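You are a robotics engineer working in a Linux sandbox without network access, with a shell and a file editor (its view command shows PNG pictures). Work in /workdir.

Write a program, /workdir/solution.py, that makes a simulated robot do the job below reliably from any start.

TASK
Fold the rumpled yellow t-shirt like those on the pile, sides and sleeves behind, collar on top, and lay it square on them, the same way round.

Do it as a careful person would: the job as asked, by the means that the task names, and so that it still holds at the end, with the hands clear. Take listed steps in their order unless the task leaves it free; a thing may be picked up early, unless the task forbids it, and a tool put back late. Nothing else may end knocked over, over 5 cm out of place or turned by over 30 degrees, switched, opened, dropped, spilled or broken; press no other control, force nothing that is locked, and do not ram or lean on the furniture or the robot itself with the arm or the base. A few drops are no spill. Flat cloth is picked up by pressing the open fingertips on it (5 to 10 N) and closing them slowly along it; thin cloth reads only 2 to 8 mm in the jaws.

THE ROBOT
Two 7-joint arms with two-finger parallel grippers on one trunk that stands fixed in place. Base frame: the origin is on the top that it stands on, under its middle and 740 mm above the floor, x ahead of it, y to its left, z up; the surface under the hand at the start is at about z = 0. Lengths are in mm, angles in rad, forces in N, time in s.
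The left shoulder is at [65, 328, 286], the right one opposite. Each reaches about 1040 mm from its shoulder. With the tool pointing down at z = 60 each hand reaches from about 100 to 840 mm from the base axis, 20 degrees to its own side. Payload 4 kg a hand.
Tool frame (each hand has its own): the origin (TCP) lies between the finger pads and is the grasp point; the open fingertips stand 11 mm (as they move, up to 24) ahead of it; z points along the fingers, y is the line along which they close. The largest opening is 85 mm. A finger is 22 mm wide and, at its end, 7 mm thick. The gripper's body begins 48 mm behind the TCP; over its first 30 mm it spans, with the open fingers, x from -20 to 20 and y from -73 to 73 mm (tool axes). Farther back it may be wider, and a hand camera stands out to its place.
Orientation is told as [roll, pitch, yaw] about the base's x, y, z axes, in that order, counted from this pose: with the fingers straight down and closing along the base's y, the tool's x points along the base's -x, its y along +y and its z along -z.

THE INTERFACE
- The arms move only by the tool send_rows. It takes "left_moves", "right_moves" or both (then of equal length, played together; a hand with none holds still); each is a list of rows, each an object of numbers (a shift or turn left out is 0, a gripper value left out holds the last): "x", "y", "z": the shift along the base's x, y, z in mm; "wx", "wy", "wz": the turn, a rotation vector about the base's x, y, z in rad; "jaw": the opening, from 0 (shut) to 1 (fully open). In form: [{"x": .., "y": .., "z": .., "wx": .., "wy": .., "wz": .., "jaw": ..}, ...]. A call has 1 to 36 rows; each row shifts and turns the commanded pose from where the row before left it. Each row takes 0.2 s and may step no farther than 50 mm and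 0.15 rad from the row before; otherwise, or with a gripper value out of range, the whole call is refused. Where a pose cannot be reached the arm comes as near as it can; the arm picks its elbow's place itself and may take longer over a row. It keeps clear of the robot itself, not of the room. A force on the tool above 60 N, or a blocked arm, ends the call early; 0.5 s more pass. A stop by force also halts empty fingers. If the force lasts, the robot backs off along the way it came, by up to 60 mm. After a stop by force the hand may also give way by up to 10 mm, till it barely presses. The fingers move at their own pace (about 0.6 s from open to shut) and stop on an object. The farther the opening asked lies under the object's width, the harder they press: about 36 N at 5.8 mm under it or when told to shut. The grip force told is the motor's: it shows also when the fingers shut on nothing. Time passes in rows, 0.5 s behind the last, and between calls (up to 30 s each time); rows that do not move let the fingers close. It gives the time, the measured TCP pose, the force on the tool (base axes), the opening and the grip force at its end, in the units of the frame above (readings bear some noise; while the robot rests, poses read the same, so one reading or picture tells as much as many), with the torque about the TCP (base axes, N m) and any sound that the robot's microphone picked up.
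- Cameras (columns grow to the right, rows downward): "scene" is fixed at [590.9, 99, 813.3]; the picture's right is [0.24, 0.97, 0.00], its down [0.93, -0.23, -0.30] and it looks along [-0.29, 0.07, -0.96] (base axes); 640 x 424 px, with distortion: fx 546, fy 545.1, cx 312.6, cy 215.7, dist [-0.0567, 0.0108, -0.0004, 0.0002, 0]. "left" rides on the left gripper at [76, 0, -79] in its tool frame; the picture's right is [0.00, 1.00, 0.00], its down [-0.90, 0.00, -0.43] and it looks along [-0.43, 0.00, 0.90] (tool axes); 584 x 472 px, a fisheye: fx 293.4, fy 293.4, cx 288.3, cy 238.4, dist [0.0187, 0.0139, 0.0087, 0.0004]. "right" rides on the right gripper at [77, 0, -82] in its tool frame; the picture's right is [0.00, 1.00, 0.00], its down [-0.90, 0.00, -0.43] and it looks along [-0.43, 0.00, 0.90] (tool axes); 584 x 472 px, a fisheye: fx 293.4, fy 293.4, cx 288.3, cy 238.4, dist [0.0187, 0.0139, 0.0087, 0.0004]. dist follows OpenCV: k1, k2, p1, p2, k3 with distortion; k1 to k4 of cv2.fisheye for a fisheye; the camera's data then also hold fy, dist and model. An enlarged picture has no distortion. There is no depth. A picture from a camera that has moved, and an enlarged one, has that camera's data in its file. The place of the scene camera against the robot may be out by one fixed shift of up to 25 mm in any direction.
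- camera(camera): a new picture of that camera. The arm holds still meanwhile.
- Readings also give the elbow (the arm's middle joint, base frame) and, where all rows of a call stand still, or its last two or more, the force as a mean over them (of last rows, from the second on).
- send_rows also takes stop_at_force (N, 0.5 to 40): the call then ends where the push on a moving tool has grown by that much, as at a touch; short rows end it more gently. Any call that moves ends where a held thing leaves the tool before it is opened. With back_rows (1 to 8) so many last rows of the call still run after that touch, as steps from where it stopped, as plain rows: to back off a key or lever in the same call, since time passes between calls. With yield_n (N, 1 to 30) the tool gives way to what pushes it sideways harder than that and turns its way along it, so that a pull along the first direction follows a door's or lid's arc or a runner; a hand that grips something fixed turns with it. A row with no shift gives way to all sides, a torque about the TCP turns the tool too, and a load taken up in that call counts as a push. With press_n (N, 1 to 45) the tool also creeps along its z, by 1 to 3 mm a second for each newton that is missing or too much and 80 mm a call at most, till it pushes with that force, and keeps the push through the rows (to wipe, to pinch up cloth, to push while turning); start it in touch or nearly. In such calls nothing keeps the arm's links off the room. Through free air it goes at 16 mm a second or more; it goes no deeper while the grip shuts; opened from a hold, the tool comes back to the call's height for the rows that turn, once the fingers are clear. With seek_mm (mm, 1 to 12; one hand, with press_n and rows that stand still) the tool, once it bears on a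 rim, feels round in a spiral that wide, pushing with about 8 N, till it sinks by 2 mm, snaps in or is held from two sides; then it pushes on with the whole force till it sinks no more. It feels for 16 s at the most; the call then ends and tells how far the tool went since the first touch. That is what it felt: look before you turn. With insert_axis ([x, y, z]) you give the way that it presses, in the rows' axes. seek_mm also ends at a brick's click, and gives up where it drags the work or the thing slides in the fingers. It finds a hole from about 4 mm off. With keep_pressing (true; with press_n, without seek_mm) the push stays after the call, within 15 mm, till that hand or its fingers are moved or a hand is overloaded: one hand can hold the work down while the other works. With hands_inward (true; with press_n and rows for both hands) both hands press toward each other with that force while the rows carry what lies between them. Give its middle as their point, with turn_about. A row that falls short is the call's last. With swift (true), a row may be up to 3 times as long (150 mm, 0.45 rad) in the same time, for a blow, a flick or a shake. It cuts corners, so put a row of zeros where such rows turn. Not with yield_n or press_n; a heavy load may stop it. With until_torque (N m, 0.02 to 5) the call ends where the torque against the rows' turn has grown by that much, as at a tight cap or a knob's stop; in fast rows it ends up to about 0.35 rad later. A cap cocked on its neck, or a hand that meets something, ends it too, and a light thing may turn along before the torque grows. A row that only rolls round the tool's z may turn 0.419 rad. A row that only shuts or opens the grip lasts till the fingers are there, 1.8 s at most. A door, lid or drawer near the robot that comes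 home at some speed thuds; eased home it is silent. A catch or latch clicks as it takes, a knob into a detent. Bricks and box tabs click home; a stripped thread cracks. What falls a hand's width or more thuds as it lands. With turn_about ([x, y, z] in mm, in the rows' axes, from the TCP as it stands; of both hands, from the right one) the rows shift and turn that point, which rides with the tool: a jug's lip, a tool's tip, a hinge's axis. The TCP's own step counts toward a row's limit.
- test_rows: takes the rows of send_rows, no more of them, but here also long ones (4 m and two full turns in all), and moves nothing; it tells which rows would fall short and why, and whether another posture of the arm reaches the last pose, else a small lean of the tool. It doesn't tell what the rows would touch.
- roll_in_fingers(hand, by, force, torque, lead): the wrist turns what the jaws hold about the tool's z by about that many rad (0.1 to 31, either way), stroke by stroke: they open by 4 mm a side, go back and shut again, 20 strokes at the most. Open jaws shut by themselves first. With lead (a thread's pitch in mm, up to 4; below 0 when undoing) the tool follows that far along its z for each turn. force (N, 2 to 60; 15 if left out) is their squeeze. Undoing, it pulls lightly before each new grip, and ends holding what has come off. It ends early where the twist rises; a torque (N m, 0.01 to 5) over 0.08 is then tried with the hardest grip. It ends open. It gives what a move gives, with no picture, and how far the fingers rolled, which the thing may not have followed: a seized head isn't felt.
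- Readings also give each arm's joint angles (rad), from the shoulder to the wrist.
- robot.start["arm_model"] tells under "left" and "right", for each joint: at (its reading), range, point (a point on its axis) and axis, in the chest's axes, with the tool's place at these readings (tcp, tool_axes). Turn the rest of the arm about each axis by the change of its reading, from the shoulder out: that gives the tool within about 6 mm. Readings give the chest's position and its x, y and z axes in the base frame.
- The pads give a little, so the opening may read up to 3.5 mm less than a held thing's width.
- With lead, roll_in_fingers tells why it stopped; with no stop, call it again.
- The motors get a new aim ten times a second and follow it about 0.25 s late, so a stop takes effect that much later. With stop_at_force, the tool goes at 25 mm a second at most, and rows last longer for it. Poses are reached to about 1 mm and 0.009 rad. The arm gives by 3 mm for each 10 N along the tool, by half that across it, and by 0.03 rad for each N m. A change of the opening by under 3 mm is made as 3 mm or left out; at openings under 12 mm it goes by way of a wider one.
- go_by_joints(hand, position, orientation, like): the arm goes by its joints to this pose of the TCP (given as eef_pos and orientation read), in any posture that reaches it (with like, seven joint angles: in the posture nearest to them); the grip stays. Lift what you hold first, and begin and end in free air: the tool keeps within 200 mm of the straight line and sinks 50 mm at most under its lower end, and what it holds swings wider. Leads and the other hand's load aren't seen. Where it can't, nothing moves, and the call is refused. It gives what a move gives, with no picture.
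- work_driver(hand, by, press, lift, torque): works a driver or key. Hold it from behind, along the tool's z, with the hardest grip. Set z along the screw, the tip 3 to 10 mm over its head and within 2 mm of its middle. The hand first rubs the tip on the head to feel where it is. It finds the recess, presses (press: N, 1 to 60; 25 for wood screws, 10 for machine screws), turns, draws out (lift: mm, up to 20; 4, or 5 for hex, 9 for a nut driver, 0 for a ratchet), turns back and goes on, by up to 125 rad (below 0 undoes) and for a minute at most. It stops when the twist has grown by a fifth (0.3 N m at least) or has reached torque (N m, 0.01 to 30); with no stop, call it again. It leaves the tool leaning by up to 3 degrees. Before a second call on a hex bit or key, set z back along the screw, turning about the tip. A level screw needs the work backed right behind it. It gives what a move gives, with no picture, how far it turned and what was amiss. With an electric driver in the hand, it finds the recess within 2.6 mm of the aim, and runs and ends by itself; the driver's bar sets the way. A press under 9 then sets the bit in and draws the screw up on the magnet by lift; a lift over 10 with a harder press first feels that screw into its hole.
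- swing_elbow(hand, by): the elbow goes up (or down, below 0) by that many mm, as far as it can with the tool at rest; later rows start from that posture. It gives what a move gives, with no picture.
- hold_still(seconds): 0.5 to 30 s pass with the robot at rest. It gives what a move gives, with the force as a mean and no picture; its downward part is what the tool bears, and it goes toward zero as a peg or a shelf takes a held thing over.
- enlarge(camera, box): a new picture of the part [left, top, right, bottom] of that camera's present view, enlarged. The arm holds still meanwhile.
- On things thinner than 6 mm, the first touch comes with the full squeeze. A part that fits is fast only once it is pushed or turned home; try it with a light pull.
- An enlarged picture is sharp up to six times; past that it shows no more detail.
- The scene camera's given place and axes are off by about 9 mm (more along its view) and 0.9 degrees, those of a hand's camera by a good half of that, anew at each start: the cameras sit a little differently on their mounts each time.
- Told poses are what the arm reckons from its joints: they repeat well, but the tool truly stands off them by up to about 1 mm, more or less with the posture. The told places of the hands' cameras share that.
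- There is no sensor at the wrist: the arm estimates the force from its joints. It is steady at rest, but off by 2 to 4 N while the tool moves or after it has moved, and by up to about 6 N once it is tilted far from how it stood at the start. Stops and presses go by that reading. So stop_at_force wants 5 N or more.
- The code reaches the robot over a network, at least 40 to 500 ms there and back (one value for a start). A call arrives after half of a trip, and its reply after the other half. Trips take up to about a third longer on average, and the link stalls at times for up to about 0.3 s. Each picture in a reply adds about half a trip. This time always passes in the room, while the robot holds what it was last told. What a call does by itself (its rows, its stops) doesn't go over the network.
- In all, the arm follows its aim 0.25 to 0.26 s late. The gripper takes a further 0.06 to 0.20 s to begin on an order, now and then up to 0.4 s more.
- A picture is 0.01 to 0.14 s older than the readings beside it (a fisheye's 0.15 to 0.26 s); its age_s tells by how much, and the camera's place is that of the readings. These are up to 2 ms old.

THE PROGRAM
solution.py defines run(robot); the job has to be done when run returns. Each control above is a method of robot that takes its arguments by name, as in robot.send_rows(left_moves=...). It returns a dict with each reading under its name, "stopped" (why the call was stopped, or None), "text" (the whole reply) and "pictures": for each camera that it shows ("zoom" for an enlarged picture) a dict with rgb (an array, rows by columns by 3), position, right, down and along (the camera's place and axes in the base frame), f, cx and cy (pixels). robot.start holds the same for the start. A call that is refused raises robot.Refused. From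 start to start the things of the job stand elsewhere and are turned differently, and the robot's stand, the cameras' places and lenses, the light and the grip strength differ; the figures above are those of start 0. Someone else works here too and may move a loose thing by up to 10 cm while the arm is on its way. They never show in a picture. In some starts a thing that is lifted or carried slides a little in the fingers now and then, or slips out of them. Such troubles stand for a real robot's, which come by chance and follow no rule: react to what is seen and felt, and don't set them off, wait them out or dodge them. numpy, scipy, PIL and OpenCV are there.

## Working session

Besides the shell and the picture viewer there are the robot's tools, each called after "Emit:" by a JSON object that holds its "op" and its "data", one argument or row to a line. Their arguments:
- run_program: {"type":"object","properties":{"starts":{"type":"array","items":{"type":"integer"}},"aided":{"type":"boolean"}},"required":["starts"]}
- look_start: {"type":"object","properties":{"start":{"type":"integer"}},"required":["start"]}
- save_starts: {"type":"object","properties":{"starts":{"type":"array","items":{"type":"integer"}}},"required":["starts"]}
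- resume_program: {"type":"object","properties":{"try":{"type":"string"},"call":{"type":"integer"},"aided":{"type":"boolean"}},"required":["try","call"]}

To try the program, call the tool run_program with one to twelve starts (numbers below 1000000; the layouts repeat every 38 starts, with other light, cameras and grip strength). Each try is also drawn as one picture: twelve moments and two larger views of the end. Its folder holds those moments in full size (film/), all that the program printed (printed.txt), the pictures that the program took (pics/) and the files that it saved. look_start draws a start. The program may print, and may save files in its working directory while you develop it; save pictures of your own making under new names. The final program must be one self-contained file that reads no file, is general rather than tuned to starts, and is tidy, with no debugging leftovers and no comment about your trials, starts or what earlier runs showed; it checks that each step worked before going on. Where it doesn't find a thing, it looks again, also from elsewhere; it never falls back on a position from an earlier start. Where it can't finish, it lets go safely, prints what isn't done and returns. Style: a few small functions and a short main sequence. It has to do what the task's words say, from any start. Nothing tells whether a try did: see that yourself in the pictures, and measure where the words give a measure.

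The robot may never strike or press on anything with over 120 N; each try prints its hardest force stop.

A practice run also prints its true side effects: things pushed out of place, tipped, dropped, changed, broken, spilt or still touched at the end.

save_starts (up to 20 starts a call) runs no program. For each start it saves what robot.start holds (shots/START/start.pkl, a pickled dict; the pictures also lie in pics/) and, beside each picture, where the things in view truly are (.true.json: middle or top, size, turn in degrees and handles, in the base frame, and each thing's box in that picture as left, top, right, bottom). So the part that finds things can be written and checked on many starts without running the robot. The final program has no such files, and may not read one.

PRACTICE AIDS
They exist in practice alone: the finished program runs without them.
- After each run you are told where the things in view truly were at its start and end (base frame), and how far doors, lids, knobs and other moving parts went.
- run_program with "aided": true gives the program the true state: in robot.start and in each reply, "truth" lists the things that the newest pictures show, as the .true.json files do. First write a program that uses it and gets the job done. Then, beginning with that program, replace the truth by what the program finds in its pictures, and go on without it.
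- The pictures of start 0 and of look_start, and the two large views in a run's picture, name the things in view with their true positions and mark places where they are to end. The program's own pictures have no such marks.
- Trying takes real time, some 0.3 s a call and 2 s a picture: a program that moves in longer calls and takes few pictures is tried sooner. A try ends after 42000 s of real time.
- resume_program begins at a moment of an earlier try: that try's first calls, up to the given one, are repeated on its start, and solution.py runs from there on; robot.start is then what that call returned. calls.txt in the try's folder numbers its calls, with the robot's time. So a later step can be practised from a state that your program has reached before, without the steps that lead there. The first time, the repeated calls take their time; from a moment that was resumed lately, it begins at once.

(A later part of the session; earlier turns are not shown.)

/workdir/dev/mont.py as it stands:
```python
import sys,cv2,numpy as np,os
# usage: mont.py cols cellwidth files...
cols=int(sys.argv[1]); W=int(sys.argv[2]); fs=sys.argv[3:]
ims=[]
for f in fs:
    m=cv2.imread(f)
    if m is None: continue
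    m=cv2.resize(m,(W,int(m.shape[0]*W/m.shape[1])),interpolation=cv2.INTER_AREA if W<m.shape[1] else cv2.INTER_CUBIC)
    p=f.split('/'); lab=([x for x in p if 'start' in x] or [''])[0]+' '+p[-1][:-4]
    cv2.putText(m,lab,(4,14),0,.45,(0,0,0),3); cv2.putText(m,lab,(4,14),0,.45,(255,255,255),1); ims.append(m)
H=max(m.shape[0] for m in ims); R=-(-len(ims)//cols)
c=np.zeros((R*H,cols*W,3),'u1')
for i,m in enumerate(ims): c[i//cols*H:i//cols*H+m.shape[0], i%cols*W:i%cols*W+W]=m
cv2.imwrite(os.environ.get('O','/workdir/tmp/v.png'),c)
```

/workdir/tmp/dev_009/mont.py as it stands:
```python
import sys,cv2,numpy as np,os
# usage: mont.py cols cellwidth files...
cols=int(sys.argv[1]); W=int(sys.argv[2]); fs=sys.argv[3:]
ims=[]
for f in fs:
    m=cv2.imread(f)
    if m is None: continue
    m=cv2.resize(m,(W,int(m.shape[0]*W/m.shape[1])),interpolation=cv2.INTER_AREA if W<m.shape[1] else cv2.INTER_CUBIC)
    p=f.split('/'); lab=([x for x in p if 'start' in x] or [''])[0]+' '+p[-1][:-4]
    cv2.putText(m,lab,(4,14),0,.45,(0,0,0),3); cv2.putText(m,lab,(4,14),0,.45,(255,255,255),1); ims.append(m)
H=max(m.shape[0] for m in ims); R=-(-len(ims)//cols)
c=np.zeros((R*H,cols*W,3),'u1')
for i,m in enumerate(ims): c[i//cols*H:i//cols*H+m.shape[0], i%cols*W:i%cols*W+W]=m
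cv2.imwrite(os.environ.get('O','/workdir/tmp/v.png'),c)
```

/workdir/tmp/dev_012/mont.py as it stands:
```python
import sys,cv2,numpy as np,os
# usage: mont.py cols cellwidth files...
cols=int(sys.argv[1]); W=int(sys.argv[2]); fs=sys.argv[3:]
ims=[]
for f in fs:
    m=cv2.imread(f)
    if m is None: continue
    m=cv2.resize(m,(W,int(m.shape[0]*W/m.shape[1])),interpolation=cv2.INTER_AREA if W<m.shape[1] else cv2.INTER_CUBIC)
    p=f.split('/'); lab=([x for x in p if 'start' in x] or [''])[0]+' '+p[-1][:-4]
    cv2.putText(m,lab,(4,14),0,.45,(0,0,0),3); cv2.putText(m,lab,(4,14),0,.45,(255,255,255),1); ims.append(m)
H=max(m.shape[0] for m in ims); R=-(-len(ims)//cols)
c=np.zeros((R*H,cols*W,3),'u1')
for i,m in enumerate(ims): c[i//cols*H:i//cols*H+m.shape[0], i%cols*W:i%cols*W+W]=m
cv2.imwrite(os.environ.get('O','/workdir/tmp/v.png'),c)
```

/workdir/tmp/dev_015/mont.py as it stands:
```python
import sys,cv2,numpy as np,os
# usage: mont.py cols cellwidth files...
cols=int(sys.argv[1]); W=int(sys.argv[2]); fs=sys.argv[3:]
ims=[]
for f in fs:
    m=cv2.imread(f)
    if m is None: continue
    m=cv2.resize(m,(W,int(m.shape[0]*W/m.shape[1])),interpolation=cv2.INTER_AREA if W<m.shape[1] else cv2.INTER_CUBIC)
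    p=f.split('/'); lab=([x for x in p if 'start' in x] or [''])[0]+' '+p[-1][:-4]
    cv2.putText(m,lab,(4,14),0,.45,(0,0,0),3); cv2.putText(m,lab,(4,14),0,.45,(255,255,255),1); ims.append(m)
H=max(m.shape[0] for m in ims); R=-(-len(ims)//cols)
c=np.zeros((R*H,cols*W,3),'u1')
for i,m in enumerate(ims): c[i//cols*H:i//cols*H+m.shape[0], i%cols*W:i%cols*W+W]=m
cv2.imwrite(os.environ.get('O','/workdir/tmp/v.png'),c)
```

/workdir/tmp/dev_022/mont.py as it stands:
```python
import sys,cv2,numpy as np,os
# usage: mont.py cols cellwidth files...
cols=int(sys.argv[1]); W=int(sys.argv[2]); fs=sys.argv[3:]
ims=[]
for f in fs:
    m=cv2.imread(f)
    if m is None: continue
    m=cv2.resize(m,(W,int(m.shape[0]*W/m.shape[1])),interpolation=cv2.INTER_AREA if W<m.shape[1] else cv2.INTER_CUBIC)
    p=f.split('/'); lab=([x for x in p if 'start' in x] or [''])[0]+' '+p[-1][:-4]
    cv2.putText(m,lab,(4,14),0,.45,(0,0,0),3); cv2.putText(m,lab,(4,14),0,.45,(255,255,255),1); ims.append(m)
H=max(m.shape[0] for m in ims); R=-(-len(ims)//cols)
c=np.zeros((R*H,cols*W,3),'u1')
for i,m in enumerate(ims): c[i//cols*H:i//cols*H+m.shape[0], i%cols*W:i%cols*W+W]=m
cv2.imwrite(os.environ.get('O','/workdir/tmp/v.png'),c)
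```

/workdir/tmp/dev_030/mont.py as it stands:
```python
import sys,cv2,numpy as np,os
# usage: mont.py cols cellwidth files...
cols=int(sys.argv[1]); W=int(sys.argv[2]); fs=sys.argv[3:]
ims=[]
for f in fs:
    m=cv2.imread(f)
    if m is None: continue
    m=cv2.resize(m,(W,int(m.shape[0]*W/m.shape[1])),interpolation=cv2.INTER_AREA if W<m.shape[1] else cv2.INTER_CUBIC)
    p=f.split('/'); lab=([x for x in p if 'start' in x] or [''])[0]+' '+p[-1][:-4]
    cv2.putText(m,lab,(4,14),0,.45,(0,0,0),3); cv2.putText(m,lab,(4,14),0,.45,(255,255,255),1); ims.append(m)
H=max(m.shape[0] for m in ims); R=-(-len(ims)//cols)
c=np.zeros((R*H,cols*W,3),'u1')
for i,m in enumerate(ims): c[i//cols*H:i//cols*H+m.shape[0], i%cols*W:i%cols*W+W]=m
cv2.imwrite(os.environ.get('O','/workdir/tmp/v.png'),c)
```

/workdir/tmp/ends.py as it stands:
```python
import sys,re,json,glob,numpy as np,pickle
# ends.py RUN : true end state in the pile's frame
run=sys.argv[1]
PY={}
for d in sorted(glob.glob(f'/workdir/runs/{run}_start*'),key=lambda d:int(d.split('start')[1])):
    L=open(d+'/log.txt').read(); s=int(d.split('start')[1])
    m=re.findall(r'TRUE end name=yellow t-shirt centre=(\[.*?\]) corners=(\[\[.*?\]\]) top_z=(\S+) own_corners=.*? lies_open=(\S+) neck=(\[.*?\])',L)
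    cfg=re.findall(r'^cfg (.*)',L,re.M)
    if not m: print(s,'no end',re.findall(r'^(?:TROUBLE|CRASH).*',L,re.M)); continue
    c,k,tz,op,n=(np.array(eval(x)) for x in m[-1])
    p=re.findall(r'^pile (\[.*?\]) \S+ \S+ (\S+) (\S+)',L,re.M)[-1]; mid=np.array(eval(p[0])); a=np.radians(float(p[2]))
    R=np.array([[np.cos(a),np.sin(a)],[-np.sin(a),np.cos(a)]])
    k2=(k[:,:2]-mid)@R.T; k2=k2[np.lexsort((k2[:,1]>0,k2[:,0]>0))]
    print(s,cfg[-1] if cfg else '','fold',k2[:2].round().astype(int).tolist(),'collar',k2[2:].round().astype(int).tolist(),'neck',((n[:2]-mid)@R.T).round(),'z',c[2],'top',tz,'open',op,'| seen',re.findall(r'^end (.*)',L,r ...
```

```bash
cd /workdir/tmp; python3 ends.py 031; cd ../runs; for d in 031_*; do echo "== $d"; grep -E "^(place|costs|TROUBLE|CRASH|MISSED|carry)|out of reach|stopped" $d/log.txt | cut -c1-200 | head -12; done; python3 ../dev/mont.py 5 380 031_start{43,56,58,75,49}/z_end1.png 031_start{43,56,58,75,49}/z_side1.png 031_start{81,38,65,50,44}/z_end1.png 031_start{81,38,65,50,44}/z_side1.png
```

```text
38 {} fold [[-115, -93], [-120, 88]] collar [[104, -84], [91, 92]] neck [103.   5.] z 54.0 top 75.0 open 0.3 | seen [-92.34, 89.0] [-117.27, 113.02] loose 3.16 fill 0.93
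40 no end ['TROUBLE the cloth slipped from the fingers', 'TROUBLE the shirt is not to be seen', 'TROUBLE the shirt is not to be seen']
43 {} fold [[-100, -96], [-97, 73]] collar [[100, -113], [75, 108]] neck [105.   5.] z 53.0 top 75.0 open 0.3 | seen [-95.26, 98.07] [-105.05, 104.55] loose 14.57 fill 0.83
44 {} fold [[-115, -85], [-123, 93]] collar [[111, -68], [91, 104]] neck [105.  16.] z 54.0 top 76.0 open 0.3 | seen [-79.92, 93.97] [-117.7, 111.81] loose 3.54 fill 0.92
49 {} fold [[-115, -92], [-121, 87]] collar [[101, -88], [108, 91]] neck [120.  -5.] z 55.0 top 79.0 open 0.31 | seen [-86.33, 91.37] [-119.57, 120.68] loose 9.73 fill 0.92
50 {} fold [[-128, -97], [-106, 92]] collar [[90, -93], [95, 89]] neck [ 99. -17.] z 54.0 top 76.0 open 0.31 | seen [-102.55, 94.36] [-115.0, 108.92] loose 9.01 fill 0.9
56 {} fold [[-111, -86], [-113, 103]] collar [[104, -93], [105, 74]] neck [116. -16.] z 53.0 top 74.0 open 0.33 | seen [-93.26, 112.44] [-116.64, 118.82] loose 8.04 fill 0.89
58 {} fold [[-93, -91], [-104, 89]] collar [[134, -74], [98, 107]] neck [122.  15.] z 55.0 top 84.0 open 0.31 | seen [-87.29, 96.99] [-106.73, 127.24] loose 9.54 fill 0.91
65 {} fold [[-132, -88], [-112, 94]] collar [[83, -87], [94, 76]] neck [ 94. -23.] z 54.0 top 73.0 open 0.29 | seen [-95.88, 86.35] [-115.85, 103.17] loose 3.91 fill 0.89
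75 {} fold [[-114, -75], [-101, 97]] collar [[115, -56], [92, 101]] neck [108.  20.] z 57.0 top 79.0 open 0.29 | seen [-79.29, 100.23] [-117.46, 105.55] loose 9.45 fill 0.87
81 {} fold [[-103, -108], [-106, 82]] collar [[102, -93], [76, 113]] neck [103.   8.] z 53.0 top 73.0 open 0.31 | seen [-99.85, 102.18] [-107.88, 106.72] loose 9.09 fill 0.89
94 no end ['TROUBLE the hands did not get to the cloth', 'TROUBLE the shirt does not come to lie flat']
== 031_start38
place [235.94, -29.6, 19.44] room 0.0 total 7.19
costs [1.18, 0.19, 0.14, 1.42, 4.27]
  open_out[4] t=112.1 r=531 l:[450, 220, 400] F[-2, -3, 0] w2.9 q0.2,-0.2 r:[450, -218, 400] F[1, 2, -1] w2.9 q-0.1,-0.3 stopped in row 3 (left hand): the force on the tool changed by as much as was a
place [319.55, 140.04, -80.7] room 0.0 total 4.78
carry 4.31 0.03 223.21 185.03
== 031_start40
place [250.48, 135.03, -42.31] room 6.17 total 17.71
costs [2.9, 0.01, 0.02, 5.03, 3.56]
  open_out[4] t=115.7 r=481 l:[450, 268, 400] F[0, 0, 0] w0.4 q-0.0,-0.2 r:[450, -268, 400] F[-1, 0, 1] w3.2 q-0.5,-0.3 stopped in row 4 (left hand): the held thing left the tool; the commanded pose i
place [353.17, 77.91, -88.7] room 4.71 total 17.14
TROUBLE the cloth slipped from the fingers
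TROUBLE the shirt is not to be seen
  travel[36] t=181.1 r=788 l:[384, 307, 424] F[1, 0, 0] w85.2 q-0.2,0.2 r:[351, -378, 429] F[-1, 2, 1] w85.2 q-0.8,-3.1 right hand out of reach, approached as far as the arm can: row 33 (row 33: joint
  travel[16] t=182.3 r=790 l:[384, 313, 422] F[0, 0, 0] w85.2 q-0.2,0.2 r:[350, -378, 428] F[-1, 1, 1] w85.2 q-0.8,-3.1 right hand out of reach, approached as far as the arm can: row 1 (row 1: joint 6
TROUBLE the shirt is not to be seen
  travel[36] t=233.9 r=844 l:[384, 308, 424] F[-1, 0, 1] w85.2 q-0.1,0.2 r:[349, -378, 429] F[-2, 0, 1] w85.2 q-0.8,-3.1 right hand out of reach, approached as far as the arm can: row 33 (row 33: join
  travel[16] t=234.8 r=845 l:[385, 313, 422] F[-1, 0, 0] w85.2 q-0.1,0.2 r:[349, -378, 429] F[-2, 0, 0] w85.2 q-0.8,-3.1 right hand out of reach, approached as far as the arm can: row 1 (row 1: joint 
== 031_start43
place [259.29, 196.77, -41.44] room 6.83 total 17.92
costs [2.57, 0.02, 0.05, 5.39, 3.06]
  open_out[4] t=115.0 r=564 l:[450, 204, 401] F[2, -3, 0] w6.8 q-0.1,-0.3 r:[450, -204, 400] F[1, 5, -1] w3.3 q-0.9,-0.6 stopped in row 2 (left hand): the force on the tool changed by as much as was a
place [311.97, 149.53, -78.6] room 1.81 total 6.57
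carry 5.04 -0.1 223.58 180.33
carry 3.11 -0.03 217.6 193.8
== 031_start44
place [230.22, -26.09, 16.01] room 0.0 total 7.72
costs [1.36, 0.26, 0.21, 1.48, 4.41]
  open_out[4] t=125.9 r=550 l:[450, 252, 400] F[0, -4, -1] w3.2 q-0.3,-0.3 r:[450, -252, 400] F[2, 2, -1] w3.2 q-0.1,-0.2 stopped in row 4 (left hand): the force on the tool changed by as much as was 
place [363.42, -119.75, 84.42] room 0.0 total 5.74
carry 4.29 -0.0 216.19 183.11
== 031_start49
place [143.89, 3.02, -8.44] room 2.33 total 9.59
costs [3.04, 0.37, 0.36, 1.72, 1.78]
  open_out[4] t=111.3 r=497 l:[450, 255, 401] F[1, -5, 0] w2.5 q-0.3,-0.2 r:[450, -254, 399] F[-1, 2, 0] w2.9 q-0.4,-0.2 stopped in row 4 (left hand): the force on the tool changed by as much as was a
place [313.66, 126.88, -78.8] room 4.85 total 16.96
carry 1.75 -0.03 244.11 186.26
== 031_start50
place [216.75, 24.57, -17.54] room 0.0 total 11.69
costs [1.45, 0.18, 0.2, 1.47, 8.39]
  open_out[4] t=110.5 r=505 l:[450, 251, 399] F[1, -5, 0] w2.6 q0.0,-0.2 r:[450, -252, 400] F[0, 1, 0] w3.3 q-0.2,-0.2 stopped in row 4 (right hand): the force on the tool changed by as much as was as
place [356.52, 112.56, -84.8] room 0.0 total 5.45
carry 7.76 -0.01 223.24 189.14
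== 031_start56
place [192.48, 133.11, -43.08] room 12.99 total 47.58
costs [23.37, 0.02, 0.02, 6.08, 5.11]
  open_out[4] t=110.6 r=458 l:[450, 215, 400] F[0, -2, 0] w2.1 q-0.5,-0.4 r:[450, -215, 400] F[-2, 4, 0] w3.9 q-0.9,-0.5 stopped in row 3 (right hand): the force on the tool changed by as much as was 
place [287.38, 71.33, -90.12] room 6.13 total 22.64
carry 6.08 0.0 226.91 190.23
  let_go[6] t=304.4 r=2373 l:[623, 221, 132] F[0, 1, 0] w28.1 q-0.1,-1.2 r:[542, 127, 141] F[0, 1, 2] w28.3 q-1.0,-2.5 left hand out of reach, approached as far as the arm can: row 5 (row 5: the arm w
== 031_start58
place [241.55, 62.86, -42.42] room 6.53 total 18.96
costs [3.74, 0.01, 0.08, 4.31, 4.29]
  open_out[4] t=112.5 r=486 l:[450, 225, 400] F[0, -5, -2] w2.4 q-0.2,-0.3 r:[450, -225, 400] F[0, 5, 0] w2.8 q-0.9,-0.5 stopped in row 3 (right hand): the force on the tool changed by as much as was 
place [335.23, 35.47, -97.03] room 1.59 total 16.04
carry 5.11 -0.04 230.82 182.96
  follow[33] t=326.7 r=2178 l:[557, 263, 211] F[-2, -2, -1] w7.2 q-0.4,-1.3 r:[496, 162, 198] F[2, 1, 1] w6.8 q-0.0,-2.7 left hand out of reach, approached as far as the arm can: row 26 (row 26: the a
  follow[7] t=329.8 r=2234 l:[595, 229, 162] F[-2, -3, 0] w7.2 q0.4,-1.0 r:[536, 128, 143] F[2, 1, 0] w6.8 q-0.0,-2.6 left hand out of reach, approached as far as the arm can: row 3 (row 3: the arm wo
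  follow[4] t=331.7 r=2277 l:[633, 194, 114] F[-2, -1, 0] w7.2 q0.0,-1.2 r:[570, 97, 99] F[1, 0, 0] w6.8 q-0.0,-2.5 left hand out of reach, approached as far as the arm can: row 3 (row 3: the arm woul
== 031_start65
place [192.09, 10.81, -19.22] room 0.14 total 7.08
costs [1.59, 0.22, 0.12, 1.55, 3.45]
  open_out[4] t=101.1 r=489 l:[450, 210, 400] F[-1, -3, -1] w2.3 q-0.1,-0.3 r:[450, -210, 400] F[1, 4, 0] w2.8 q-0.6,-0.4 stopped in row 3 (left hand): the force on the tool changed by as much as was 
place [322.16, 130.06, -83.64] room 0.0 total 4.09
  open_out[3] t=149.3 r=1195 l:[450, 215, 400] F[-2, -3, 0] w3.7 q0.1,-0.3 r:[450, -216, 400] F[0, 3, -2] w4.8 q-0.1,-0.3 stopped in row 2 (right hand): the force on the tool changed by as much as was
place [293.98, -5.02, 11.33] room 0.01 total 0.94
carry 3.92 0.07 217.9 182.92
== 031_start75
place [261.67, 174.33, -35.53] room 3.91 total 11.92
costs [1.3, 0.02, 0.03, 3.66, 2.99]
  open_out[4] t=124.4 r=505 l:[450, 220, 400] F[-1, -4, -1] w2.6 q0.0,-0.3 r:[450, -221, 401] F[1, 4, 0] w3.6 q-0.8,-0.5 stopped in row 3 (left hand): the force on the tool changed by as much as was a
place [316.8, 135.09, -81.15] room 0.55 total 5.25
carry 4.18 -0.14 228.06 174.72
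== 031_start81
place [252.84, 210.01, -41.73] room 8.71 total 20.93
costs [4.21, 0.02, 0.06, 5.01, 2.92]
  open_out[4] t=116.9 r=524 l:[450, 214, 401] F[1, -4, 0] w2.5 q-0.1,-0.3 r:[450, -214, 400] F[1, 4, -2] w2.5 q-0.9,-0.5 stopped in row 3 (left hand): the force on the tool changed by as much as was a
place [309.23, 143.8, -80.38] room 2.71 total 7.49
carry 4.59 -0.02 228.07 187.12
carry 3.35 -0.07 225.54 196.95
== 031_start94
place [189.2, 132.93, -41.92] room 13.21 total 48.52
costs [23.73, 0.02, 0.02, 6.04, 5.5]
  open_out[4] t=125.8 r=508 l:[450, 198, 399] F[0, 0, 0] w2.9 q-0.4,-0.4 r:[450, -198, 400] F[0, -2, 0] w3.2 q-0.8,-0.6 stopped in row 2 (right hand): the force on the tool changed by as much as was a
place [289.33, 71.58, -91.78] room 5.9 total 18.4
  follow[1] t=194.0 r=1196 l:[297, 234, 30] F[1, -1, 1] w3.6 q-0.1,-0.4 r:[104, 14, 31] F[2, -3, 0] w4.0 q-0.3,-0.5 right hand out of reach, approached as far as the arm can: row 1 (row 1: the arm wou
carry 6.14 0.03 220.28 180.79
  travel[36] t=318.0 r=1847 l:[310, 128, 144] F[0, -1, 1] w42.8 q-0.3,-1.7 r:[244, 0, 150] F[0, -2, -1] w42.8 q-0.6,2.6 left hand out of reach, approached as far as the arm can: row 34 (row 34: the ar
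  travel[3] t=321.0 r=1849 l:[304, 114, 128] F[1, 0, 1] w42.8 q-1.2,-2.4 r:[245, 0, 150] F[0, -2, -1] w42.8 q-0.6,2.6 right hand out of reach, approached as far as the arm can: row 1 (row 1: the arm w
MISSED
  let_go[4] t=323.7 r=1851 l:[305, 114, 159] F[1, -1, -1] w27.9 q-1.6,-2.7 r:[250, 5, 190] F[1, -3, -2] w27.6 q-0.6,2.6 left hand out of reach, approached as far as the arm can: row 2 (row 2: the arm 
carry 5.03 0.04 217.56 188.1
  travel[36] t=363.9 r=1888 l:[315, 141, 158] F[1, -1, 2] w43.2 q-0.4,-1.7 r:[245, -19, 158] F[1, -1, 1] w42.8 q-0.7,2.6 left hand out of reach, approached as far as the arm can: row 34 (row 34: the a
```

View /workdir/tmp/v.png

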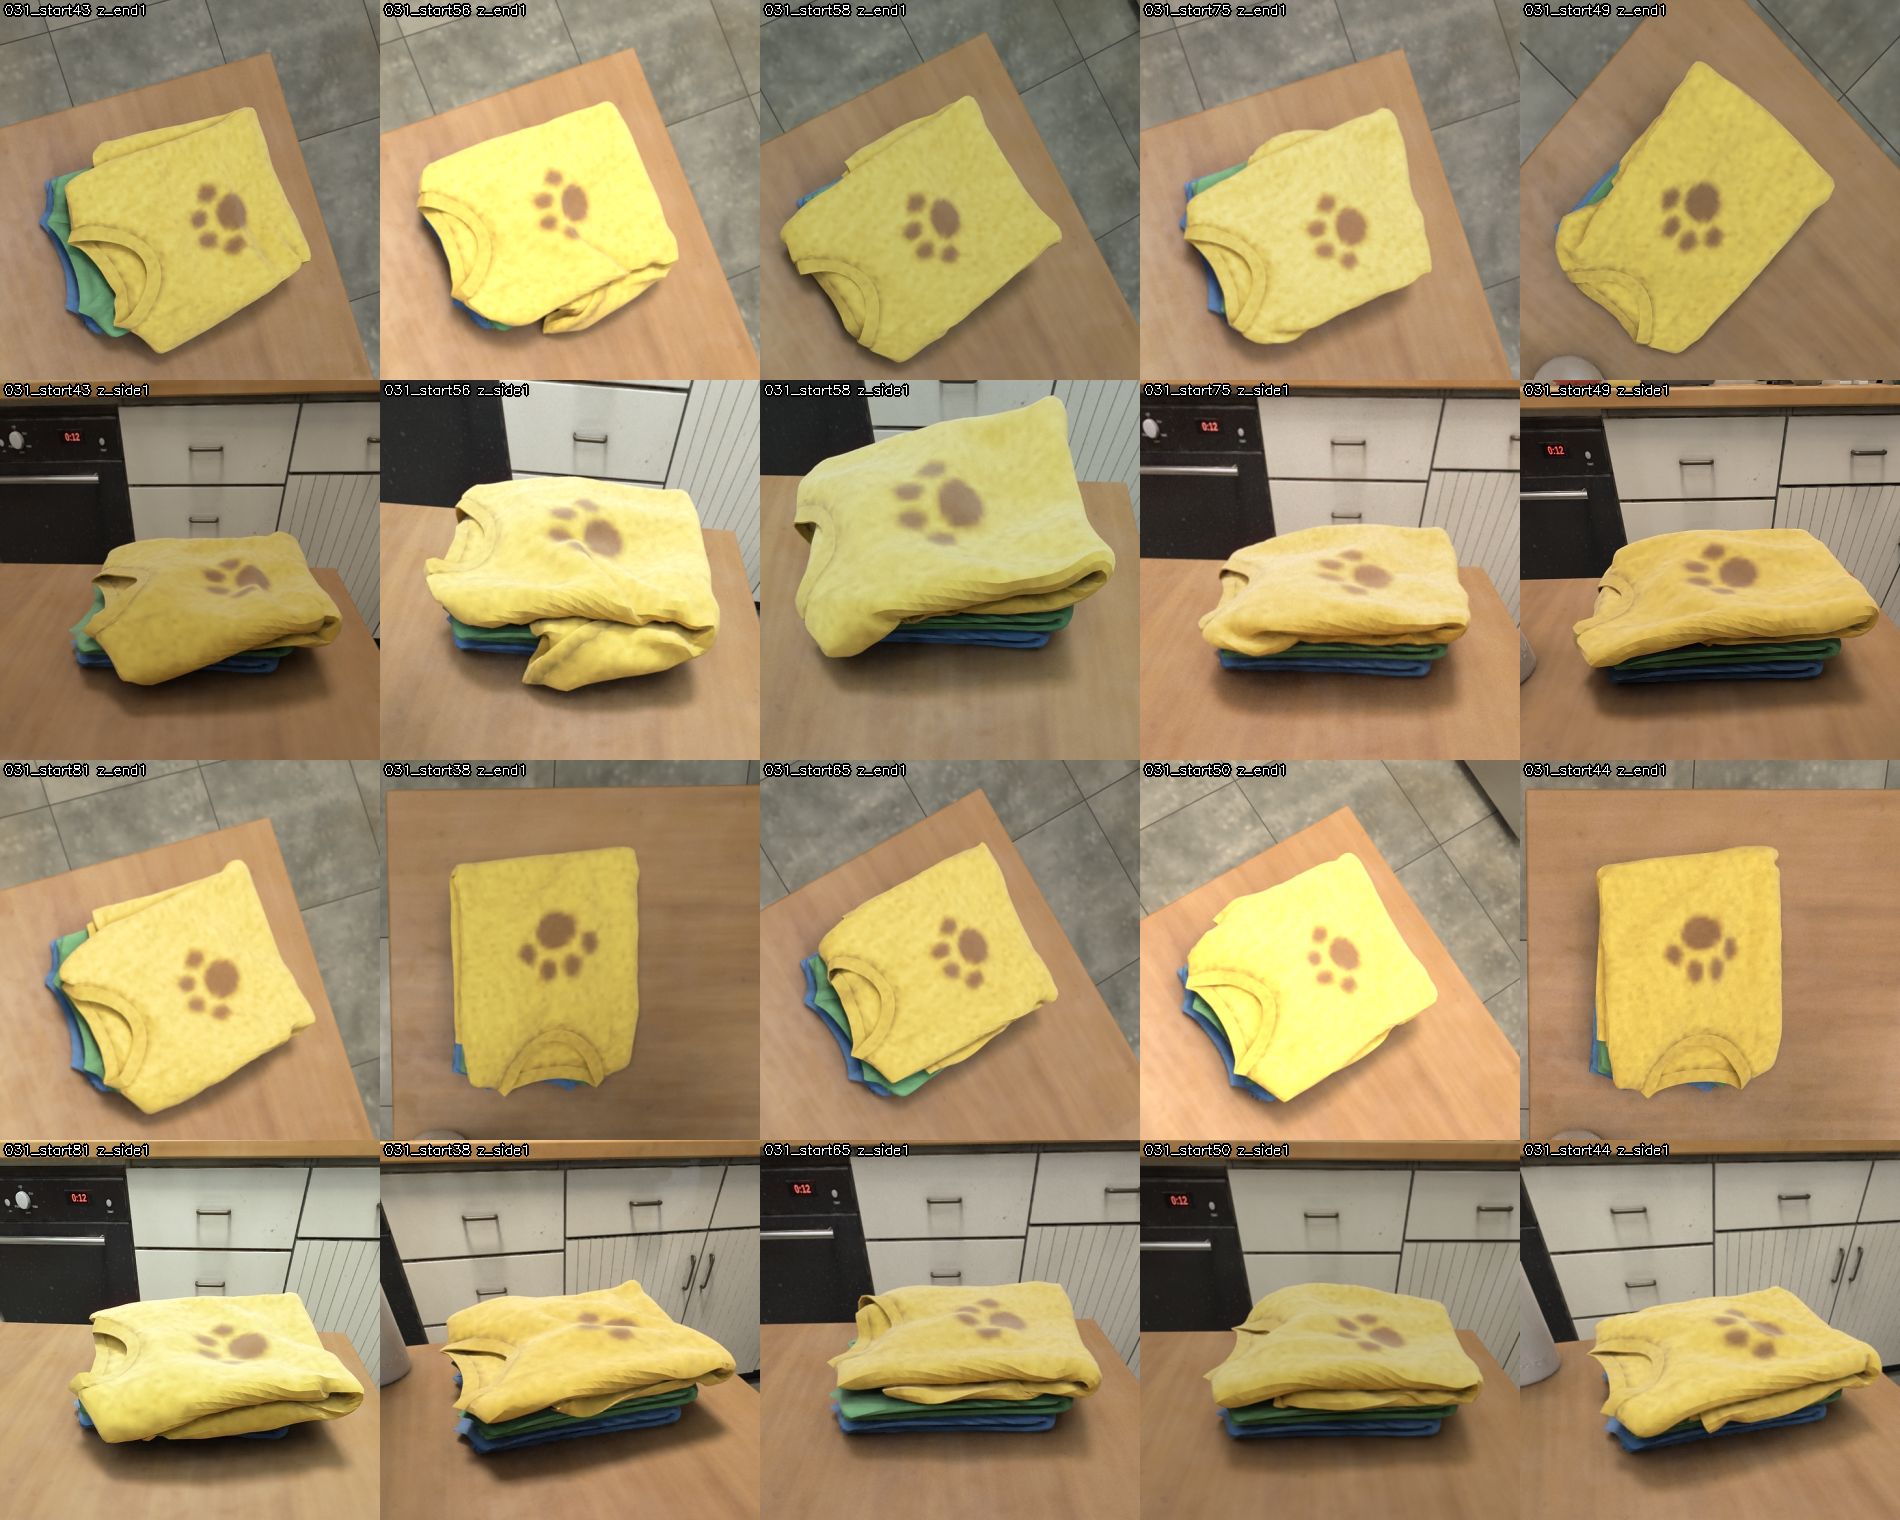

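```bash
cd /workdir/runs; grep -n -A22 "^tips" 031_start40/log.txt | cut -c1-420 | head -40; echo; grep -E "out of reach" 031_start{94,58,56}/log.txt | cut -c1-460 | head -30
```

```text
24:tips [[320.67, 4.32], [296.25, 179.68]] [[-0.52, -0.85], [-0.07, 1.0]] right left None
25-  travel[17] t=97.7 r=110 l:[294, 203, 130] F[1, 1, 0] w47.2 q-0.2,-0.6 r:[308, -15, 130] F[-2, 1, 1] w47.2 q-0.4,-1.7
26-  pinch[3] t=99.1 r=127 l:[294, 203, 29] F[1, 1, 2] w47.2 q-0.1,-0.7 r:[309, -16, 29] F[-1, 1, 2] w47.2 q-0.3,-1.8
27-  pinch[16] t=103.0 r=268 l:[297, 181, 29] F[-1, 3, 7] w2.3 q-0.0,-0.8 r:[321, 4, 29] F[-3, -1, 5] w3.2 q-0.3,-1.8
28-  follow[3] t=104.6 r=309 l:[296, 179, 128] F[0, 1, 1] w2.3 q-0.1,-0.7 r:[320, 5, 128] F[-2, 0, 0] w3.2 q-0.4,-1.7
29-  open_out[1] t=107.1 r=354 l:[290, 221, 129] F[0, 1, 1] w2.3 q-0.1,-0.5 r:[326, -38, 130] F[-2, 2, 0] w3.2 q-0.4,-1.7
30-  open_out[8] t=109.5 r=396 l:[451, 130, 401] F[0, 1, 1] w2.3 q-0.1,-0.5 r:[450, -130, 400] F[-1, 2, -1] w3.2 q-0.6,-0.6
31-  open_out[4] t=115.7 r=481 l:[450, 268, 400] F[0, 0, 0] w0.4 q-0.0,-0.2 r:[450, -268, 400] F[-1, 0, 1] w3.2 q-0.5,-0.3 stopped in row 4 (left hand): the held thing left the tool; the commanded pose is now the measured one
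32-place [353.17, 77.91, -88.7] room 4.71 total 17.14
33-  open_out[1] t=118.2 r=524 l:[450, 256, 400] F[1, 2, 1] w0.4 q-0.0,-0.2 r:[450, -256, 400] F[-1, 0, 0] w3.2 q-0.5,-0.3
34-  follow[36] t=127.6 r=670 l:[99, -61, 181] F[0, 2, 2] w0.4 q-0.8,-0.4 r:[612, -48, 183] F[-1, 1, 1] w2.9 q-0.7,0.8
35-  follow[5] t=129.5 r=696 l:[101, -142, 31] F[-1, 2, 0] w0.4 q-0.5,-0.6 r:[614, -130, 32] F[0, 2, -1] w2.9 q-0.6,0.8
36-TROUBLE the cloth slipped from the fingers
37-  let_go[4] t=131.6 r=725 l:[102, -142, 161] F[1, 0, 0] w28.3 q-0.7,-0.5 r:[614, -129, 163] F[-2, 0, 0] w27.9 q-0.7,0.9
38-  travel[21] t=136.5 r=742 l:[389, 380, 399] F[0, 0, 0] w85.2 q-0.2,0.1 r:[391, -380, 400] F[-2, -1, 0] w85.2 q-0.5,0.1
39-  travel[10] t=143.1 r=747 l:[183, 294, 437] F[0, 0, 1] w85.2 q-0.0,0.1 r:[250, -155, 425] F[-1, 1, 1] w85.2 q-0.3,0.0
40-  travel[9] t=146.7 r=751 l:[198, 249, 411] F[1, 1, 2] w85.2 q-0.0,0.2 r:[197, -250, 411] F[-1, 1, 0] w85.2 q-0.0,0.2
41-  travel[14] t=151.2 r=757 l:[504, -26, 369] F[0, 1, 0] w85.2 q-0.5,-0.4 r:[420, -405, 421] F[-1, 2, 0] w85.2 q-0.1,-0.1
42-  travel[12] t=155.3 r=762 l:[475, 201, 411] F[0, 1, 0] w85.2 q-0.4,-0.2 r:[475, -200, 412] F[-2, 1, 1] w85.2 q-0.4,-0.2
43-  travel[13] t=159.8 r=768 l:[210, 377, 420] F[2, 2, 1] w85.2 q-0.0,-0.1 r:[376, 28, 401] F[-1, 0, 2] w85.2 q-0.7,-0.4
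44-  travel[13] t=164.2 r=774 l:[390, 379, 400] F[-1, 2, 0] w85.2 q-0.2,0.1 r:[389, -381, 400] F[-2, 1, 1] w85.2 q-0.1,0.2
45-  travel[13] t=170.1 r=778 l:[375, -27, 401] F[-2, 0, -1] w85.2 q-0.7,-0.4 r:[208, -377, 420] F[-1, 1, 1] w85.2 q0.0,-0.2
46-TROUBLE the shirt is not to be seen

031_start94/log.txt:  follow[1] t=194.0 r=1196 l:[297, 234, 30] F[1, -1, 1] w3.6 q-0.1,-0.4 r:[104, 14, 31] F[2, -3, 0] w4.0 q-0.3,-0.5 right hand out of reach, approached as far as the arm can: row 1 (row 1: the arm would meet the robot's body; short by 8.0 mm and 0.0 rad)
031_start94/log.txt:  travel[36] t=318.0 r=1847 l:[310, 128, 144] F[0, -1, 1] w42.8 q-0.3,-1.7 r:[244, 0, 150] F[0, -2, -1] w42.8 q-0.6,2.6 left hand out of reach, approached as far as the arm can: row 34 (row 34: the arm would meet the other arm; short by 21.0 mm and 0.0 rad) right hand out of reach, approached as far as the arm can: row 34 (row 34: the arm would meet the other arm; short by 40.0 mm and 0.017 rad)
031_start94/log.txt:  travel[3] t=321.0 r=1849 l:[304, 114, 128] F[1, 0, 1] w42.8 q-1.2,-2.4 r:[245, 0, 150] F[0, -2, -1] w42.8 q-0.6,2.6 right hand out of reach, approached as far as the arm can: row 1 (row 1: the arm would meet the other arm; short by 39.0 mm and 0.017 rad)
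031_start94/log.txt:  let_go[4] t=323.7 r=1851 l:[305, 114, 159] F[1, -1, -1] w27.9 q-1.6,-2.7 r:[250, 5, 190] F[1, -3, -2] w27.6 q-0.6,2.6 left hand out of reach, approached as far as the arm can: row 2 (row 2: the arm would meet the other arm; short by 10.0 mm and 0.0 rad)
031_start94/log.txt:  travel[36] t=363.9 r=1888 l:[315, 141, 158] F[1, -1, 2] w43.2 q-0.4,-1.7 r:[245, -19, 158] F[1, -1, 1] w42.8 q-0.7,2.6 left hand out of reach, approached as far as the arm can: row 34 (row 34: the arm would meet the other arm; short by 12.0 mm and 0.0 rad) right hand out of reach, approached as far as the arm can: row 34 (row 34: the arm would meet the other arm; short by 22.0 mm and 0.0 rad) stops so far: 1 stopped in row 34 (left ha
031_start94/log.txt:  travel[4] t=367.8 r=1891 l:[308, 120, 137] F[0, 0, 1] w43.2 q-1.5,-2.6 r:[235, 8, 141] F[2, -1, -2] w42.8 q-0.7,2.5 left hand out of reach, approached as far as the arm can: row 2 (row 2: the arm would meet the other arm; short by 11.0 mm and 0.0 rad) right hand out of reach, approached as far as the arm can: row 2 (row 2: the arm would meet the other arm; short by 19.0 mm and 0.0 rad) stops so far: 1
031_start94/log.txt:  let_go[4] t=369.2 r=1892 l:[308, 120, 141] F[0, 0, -2] w27.9 q-1.5,-2.6 r:[240, 14, 181] F[1, -1, -1] w27.6 q-0.8,2.5 left hand out of reach, approached as far as the arm can: row 2 (row 2: the arm would meet the other arm; short by 36.0 mm and 0.0 rad) stops so far: 1
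031_start94/log.txt:  travel[36] t=408.1 r=1926 l:[311, 130, 147] F[0, -1, 0] w42.4 q-0.4,-1.7 r:[240, 2, 145] F[2, -1, 0] w43.2 q-0.6,2.6 left hand out of reach, approached as far as the arm can: row 34 (row 34: the arm would meet the other arm; short by 26.0 mm and 0.0 rad) right hand out of reach, approached as far as the arm can: row 34 (row 34: the arm would meet the other arm; short by 31.0 mm and 0.017 rad) stops so far: 1
031_start94/log.txt:  travel[3] t=409.0 r=1927 l:[312, 130, 147] F[0, -1, 0] w42.4 q-0.4,-1.7 r:[240, 1, 146] F[2, -2, -1] w43.2 q-0.6,2.6 left hand out of reach, approached as far as the arm can: row 1 (row 1: the arm would meet the other arm; short by 19.0 mm and 0.0 rad) right hand out of reach, approached as far as the arm can: row 1 (row 1: the arm would meet the other arm; short by 21.0 mm and 0.0 rad) stops so far: 2 stopped in row 1 (left hand): th
031_start58/log.txt:  follow[33] t=326.7 r=2178 l:[557, 263, 211] F[-2, -2, -1] w7.2 q-0.4,-1.3 r:[496, 162, 198] F[2, 1, 1] w6.8 q-0.0,-2.7 left hand out of reach, approached as far as the arm can: row 26 (row 26: the arm would meet the other arm; short by 23.0 mm and 0.017 rad)
031_start58/log.txt:  follow[7] t=329.8 r=2234 l:[595, 229, 162] F[-2, -3, 0] w7.2 q0.4,-1.0 r:[536, 128, 143] F[2, 1, 0] w6.8 q-0.0,-2.6 left hand out of reach, approached as far as the arm can: row 3 (row 3: the arm would meet the other arm; short by 17.0 mm and 0.017 rad)
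031_start58/log.txt:  follow[4] t=331.7 r=2277 l:[633, 194, 114] F[-2, -1, 0] w7.2 q0.0,-1.2 r:[570, 97, 99] F[1, 0, 0] w6.8 q-0.0,-2.5 left hand out of reach, approached as far as the arm can: row 3 (row 3: the arm would meet the other arm; short by 13.0 mm and 0.017 rad)
031_start56/log.txt:  let_go[6] t=304.4 r=2373 l:[623, 221, 132] F[0, 1, 0] w28.1 q-0.1,-1.2 r:[542, 127, 141] F[0, 1, 2] w28.3 q-1.0,-2.5 left hand out of reach, approached as far as the arm can: row 5 (row 5: the arm would meet the other arm; short by 11.0 mm and 0.017 rad)
```

```bash
cd /workdir/runs; grep -E "^(place|hem|hemcost|tips|TROUBLE|MISSED|print|carry|track)" 031_start94/log.txt | cut -c1-260; python3 ../dev/mont.py 8 240 031_start94/d*.png
```

```text
place [189.2, 132.93, -41.92] room 13.21 total 48.52
hem 0 [0.0, 0.0, 0.0] [0.0, 0.0] 289.66
tips [[224.31, -19.6], [181.81, 148.26]] [[-0.44, -0.9], [-0.13, 0.99]] right left None
place [289.33, 71.58, -91.78] room 5.9 total 18.4
hem 0.97 [250.94, 81.97, -90.01] [-158.94, 156.63] 277.96
hemcost 22.8
track lay_out 22.8 left: [395.97, 50.62, 5.0, 2.29, -0.0, 0.0, 0.0] -> [296.37, 231.35, 8.0, 3.2, -0.03, -0.06, 0.0] right: [106.94, 69.67, 5.0, 3.86, -0.0, 0.0, 0.0] -> [102.87, 15.8, 8.0, 4.77, 0.15, -0.13, 0.0]
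hem 0.96 [183.67, 145.02, -40.5] [-153.29, 157.72] 361.32
print 0.0
track fold 0.06 left: [136.14, 19.75, 5.0, 2.46, -0.0, 0.0, 0.0] -> [180.58, 74.01, 10.0, 2.46, -0.27, -0.28, 0.0] right: [300.05, -183.85, 5.0, 2.23, 0.0, 0.0, 0.0] -> [408.76, -51.12, 20.0, 2.23, -0.25, -0.31, 0.0]
track fold 0.0 left: [290.79, 216.36, 5.0, 2.46, 0.0, 0.0, 0.0] -> [250.89, 166.99, 10.0, 2.46, 0.25, 0.31, 0.0] right: [537.24, 47.42, 5.0, 2.64, 0.0, 0.0, 0.0] -> [471.59, -33.83, 20.0, 2.64, 0.25, 0.31, 0.0]
track fold 3.35 right: [173.4, 77.23, 5.0, 7.15, -0.0, 0.0, 0.0] -> [341.28, -64.57, 26.0, 6.39, -0.31, 0.26, 0.0] left: [250.17, 166.5, 5.0, 4.01, -0.02, 0.02, 0.0] -> [417.25, 25.38, 26.0, 4.01, -0.31, 0.26, 0.0]
carry 6.14 0.03 220.28 180.79
track stack 6.14 right: [230.24, 28.94, 6.62, 7.07, -0.14, -0.14, 0.0] -> [500.67, 171.09, 60.0, 6.51, -0.44, 0.4, 0.0] left: [304.3, 114.01, 5.0, 4.0, -0.0, -0.0, 0.0] -> [576.78, 254.33, 60.0, 3.97, -0.44, 0.4, 0.0]
MISSED
carry 5.03 0.04 217.56 188.1
track stack 5.03 right: [226.07, 21.69, 6.55, 7.07, -0.14, -0.14, 0.0] -> [493.32, 167.95, 60.0, 6.51, -0.43, 0.42, 0.0] left: [305.4, 111.87, 5.0, 3.99, -0.0, -0.0, 0.0] -> [576.93, 254.17, 60.0, 3.94, -0.43, 0.42, 0.0]
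MISSED
carry 5.03 0.03 217.72 186.78
track stack 5.03 right: [226.73, 21.6, 6.62, 7.07, -0.14, -0.14, 0.0] -> [497.51, 169.88, 60.0, 6.52, -0.44, 0.41, 0.0] left: [304.73, 111.18, 5.0, 4.0, -0.0, -0.0, 0.0] -> [577.78, 257.44, 60.0, 3.97, -0.44, 0.41, 0.0]
TROUBLE the hands did not get to the cloth
hem 0 [257.15, 83.55, -40.19] [-100.82, 86.2] 221.26
tips [[435.44, 15.49], [240.01, 13.05]] [[0.85, 0.53], [-1.0, -0.08]] left right None
place [275.41, 85.84, -91.91] room 3.41 total 9.44
hem 0 [257.15, 83.55, -40.19] [-249.41, -116.71] 247.03
tips [[331.9, -151.68], [167.68, -122.53]] [[0.82, 0.57], [-0.77, 0.64]] right left None
place [271.88, 88.02, -92.29] room 2.94 total 9.23
hem 0.78 [186.02, -193.53, 54.0] [-135.54, 95.22] 189.69
tips [[261.57, -58.17], [231.76, -182.27]] [[0.49, 0.87], [-0.58, -0.81]] left right None
place [269.87, 90.16, -93.77] room 2.54 total 10.01
hem 0.79 [383.26, 122.69, -117.01] [-118.69, 136.0] 345.32
tips [[171.2, -116.71], [422.86, 67.63]] [[-0.34, -0.94], [0.91, 0.42]] right left None
place [287.76, 74.33, -90.93] room 5.55 total 17.71
hem 0.75 [248.78, -180.84, 87.01] [-177.33, 176.25] 260.18
tips [[126.17, 37.23], [413.49, 41.95]] [[-0.46, 0.89], [0.67, 0.75]] left right None
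place [286.95, 75.56, -92.13] room 5.11 total 14.36
hem 0.81 [84.02, -13.35, 7.5] [-138.95, 144.35] 446.46
tips [[127.81, -120.54], [487.99, 81.7]] [[-0.5, -0.87], [0.85, 0.52]] right left None
place [339.61, 85.02, -95.9] room 11.96 total 29.62
hem 0.71 [223.31, -170.61, 75.01] [-149.52, 45.49] 225.74
tips [[284.86, 13.21], [100.1, -126.92]] [[-0.39, 0.92], [-0.78, 0.63]] left right None
place [282.46, 83.15, -93.2] room 3.93 total 11.22
hem 0.88 [341.52, 151.88, -121.51] [-160.56, 164.66] 403.52
tips [[129.58, -149.67], [429.63, 52.26]] [[-0.32, -0.95], [1.0, 0.01]] right left None
place [341.49, 88.31, -96.6] room 10.84 total 34.88
hem 0.91 [354.29, 54.42, -114.01] [-125.21, 115.02] 269.37
tips [[426.09, -29.53], [109.84, -97.65]] [[1.0, -0.09], [-0.93, -0.38]] left right False
place [294.65, 70.49, -92.03] room 6.78 total 20.73
hem 0.86 [236.23, -186.31, 82.51] [-163.46, 136.88] 254.42
tips [[398.96, 18.79], [118.09, -150.57]] [[0.68, 0.73], [-1.0, -0.04]] left right None
place [287.77, 72.98, -91.06] room 5.69 total 18.74
hem 0.86 [301.96, 27.03, -111.01] [-165.85, 156.25] 259.22
tips [[399.66, -46.66], [71.1, -151.4]] [[0.7, 0.71], [0.15, 0.99]] left right False
place [287.77, 72.98, -91.06] room 5.69 total 18.76
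hem 0.82 [229.5, -207.35, 84.01] [-145.31, 109.14] 253.02
tips [[121.05, -146.82], [378.39, -17.63]] [[-0.74, -0.67], [0.99, 0.17]] right left None
place [291.25, 70.62, -91.28] room 6.47 total 23.44
hem 0.96 [280.73, 55.67, -96.01] [-146.43, 152.88] 275.53
hemcost 20.35
track lay_out 20.35 left: [408.69, 23.5, 5.0, 2.23, -0.0, 0.0, 0.0] -> [289.62, 223.83, 8.0, 3.2, -0.04, -0.05, 0.0] right: [141.4, 57.58, 5.0, 3.8, -0.0, 0.0, 0.0] -> [109.62, 23.32, 8.0, 4.77, 0.15, -0.13, 0.0]
TROUBLE the shirt does not come to lie flat
```

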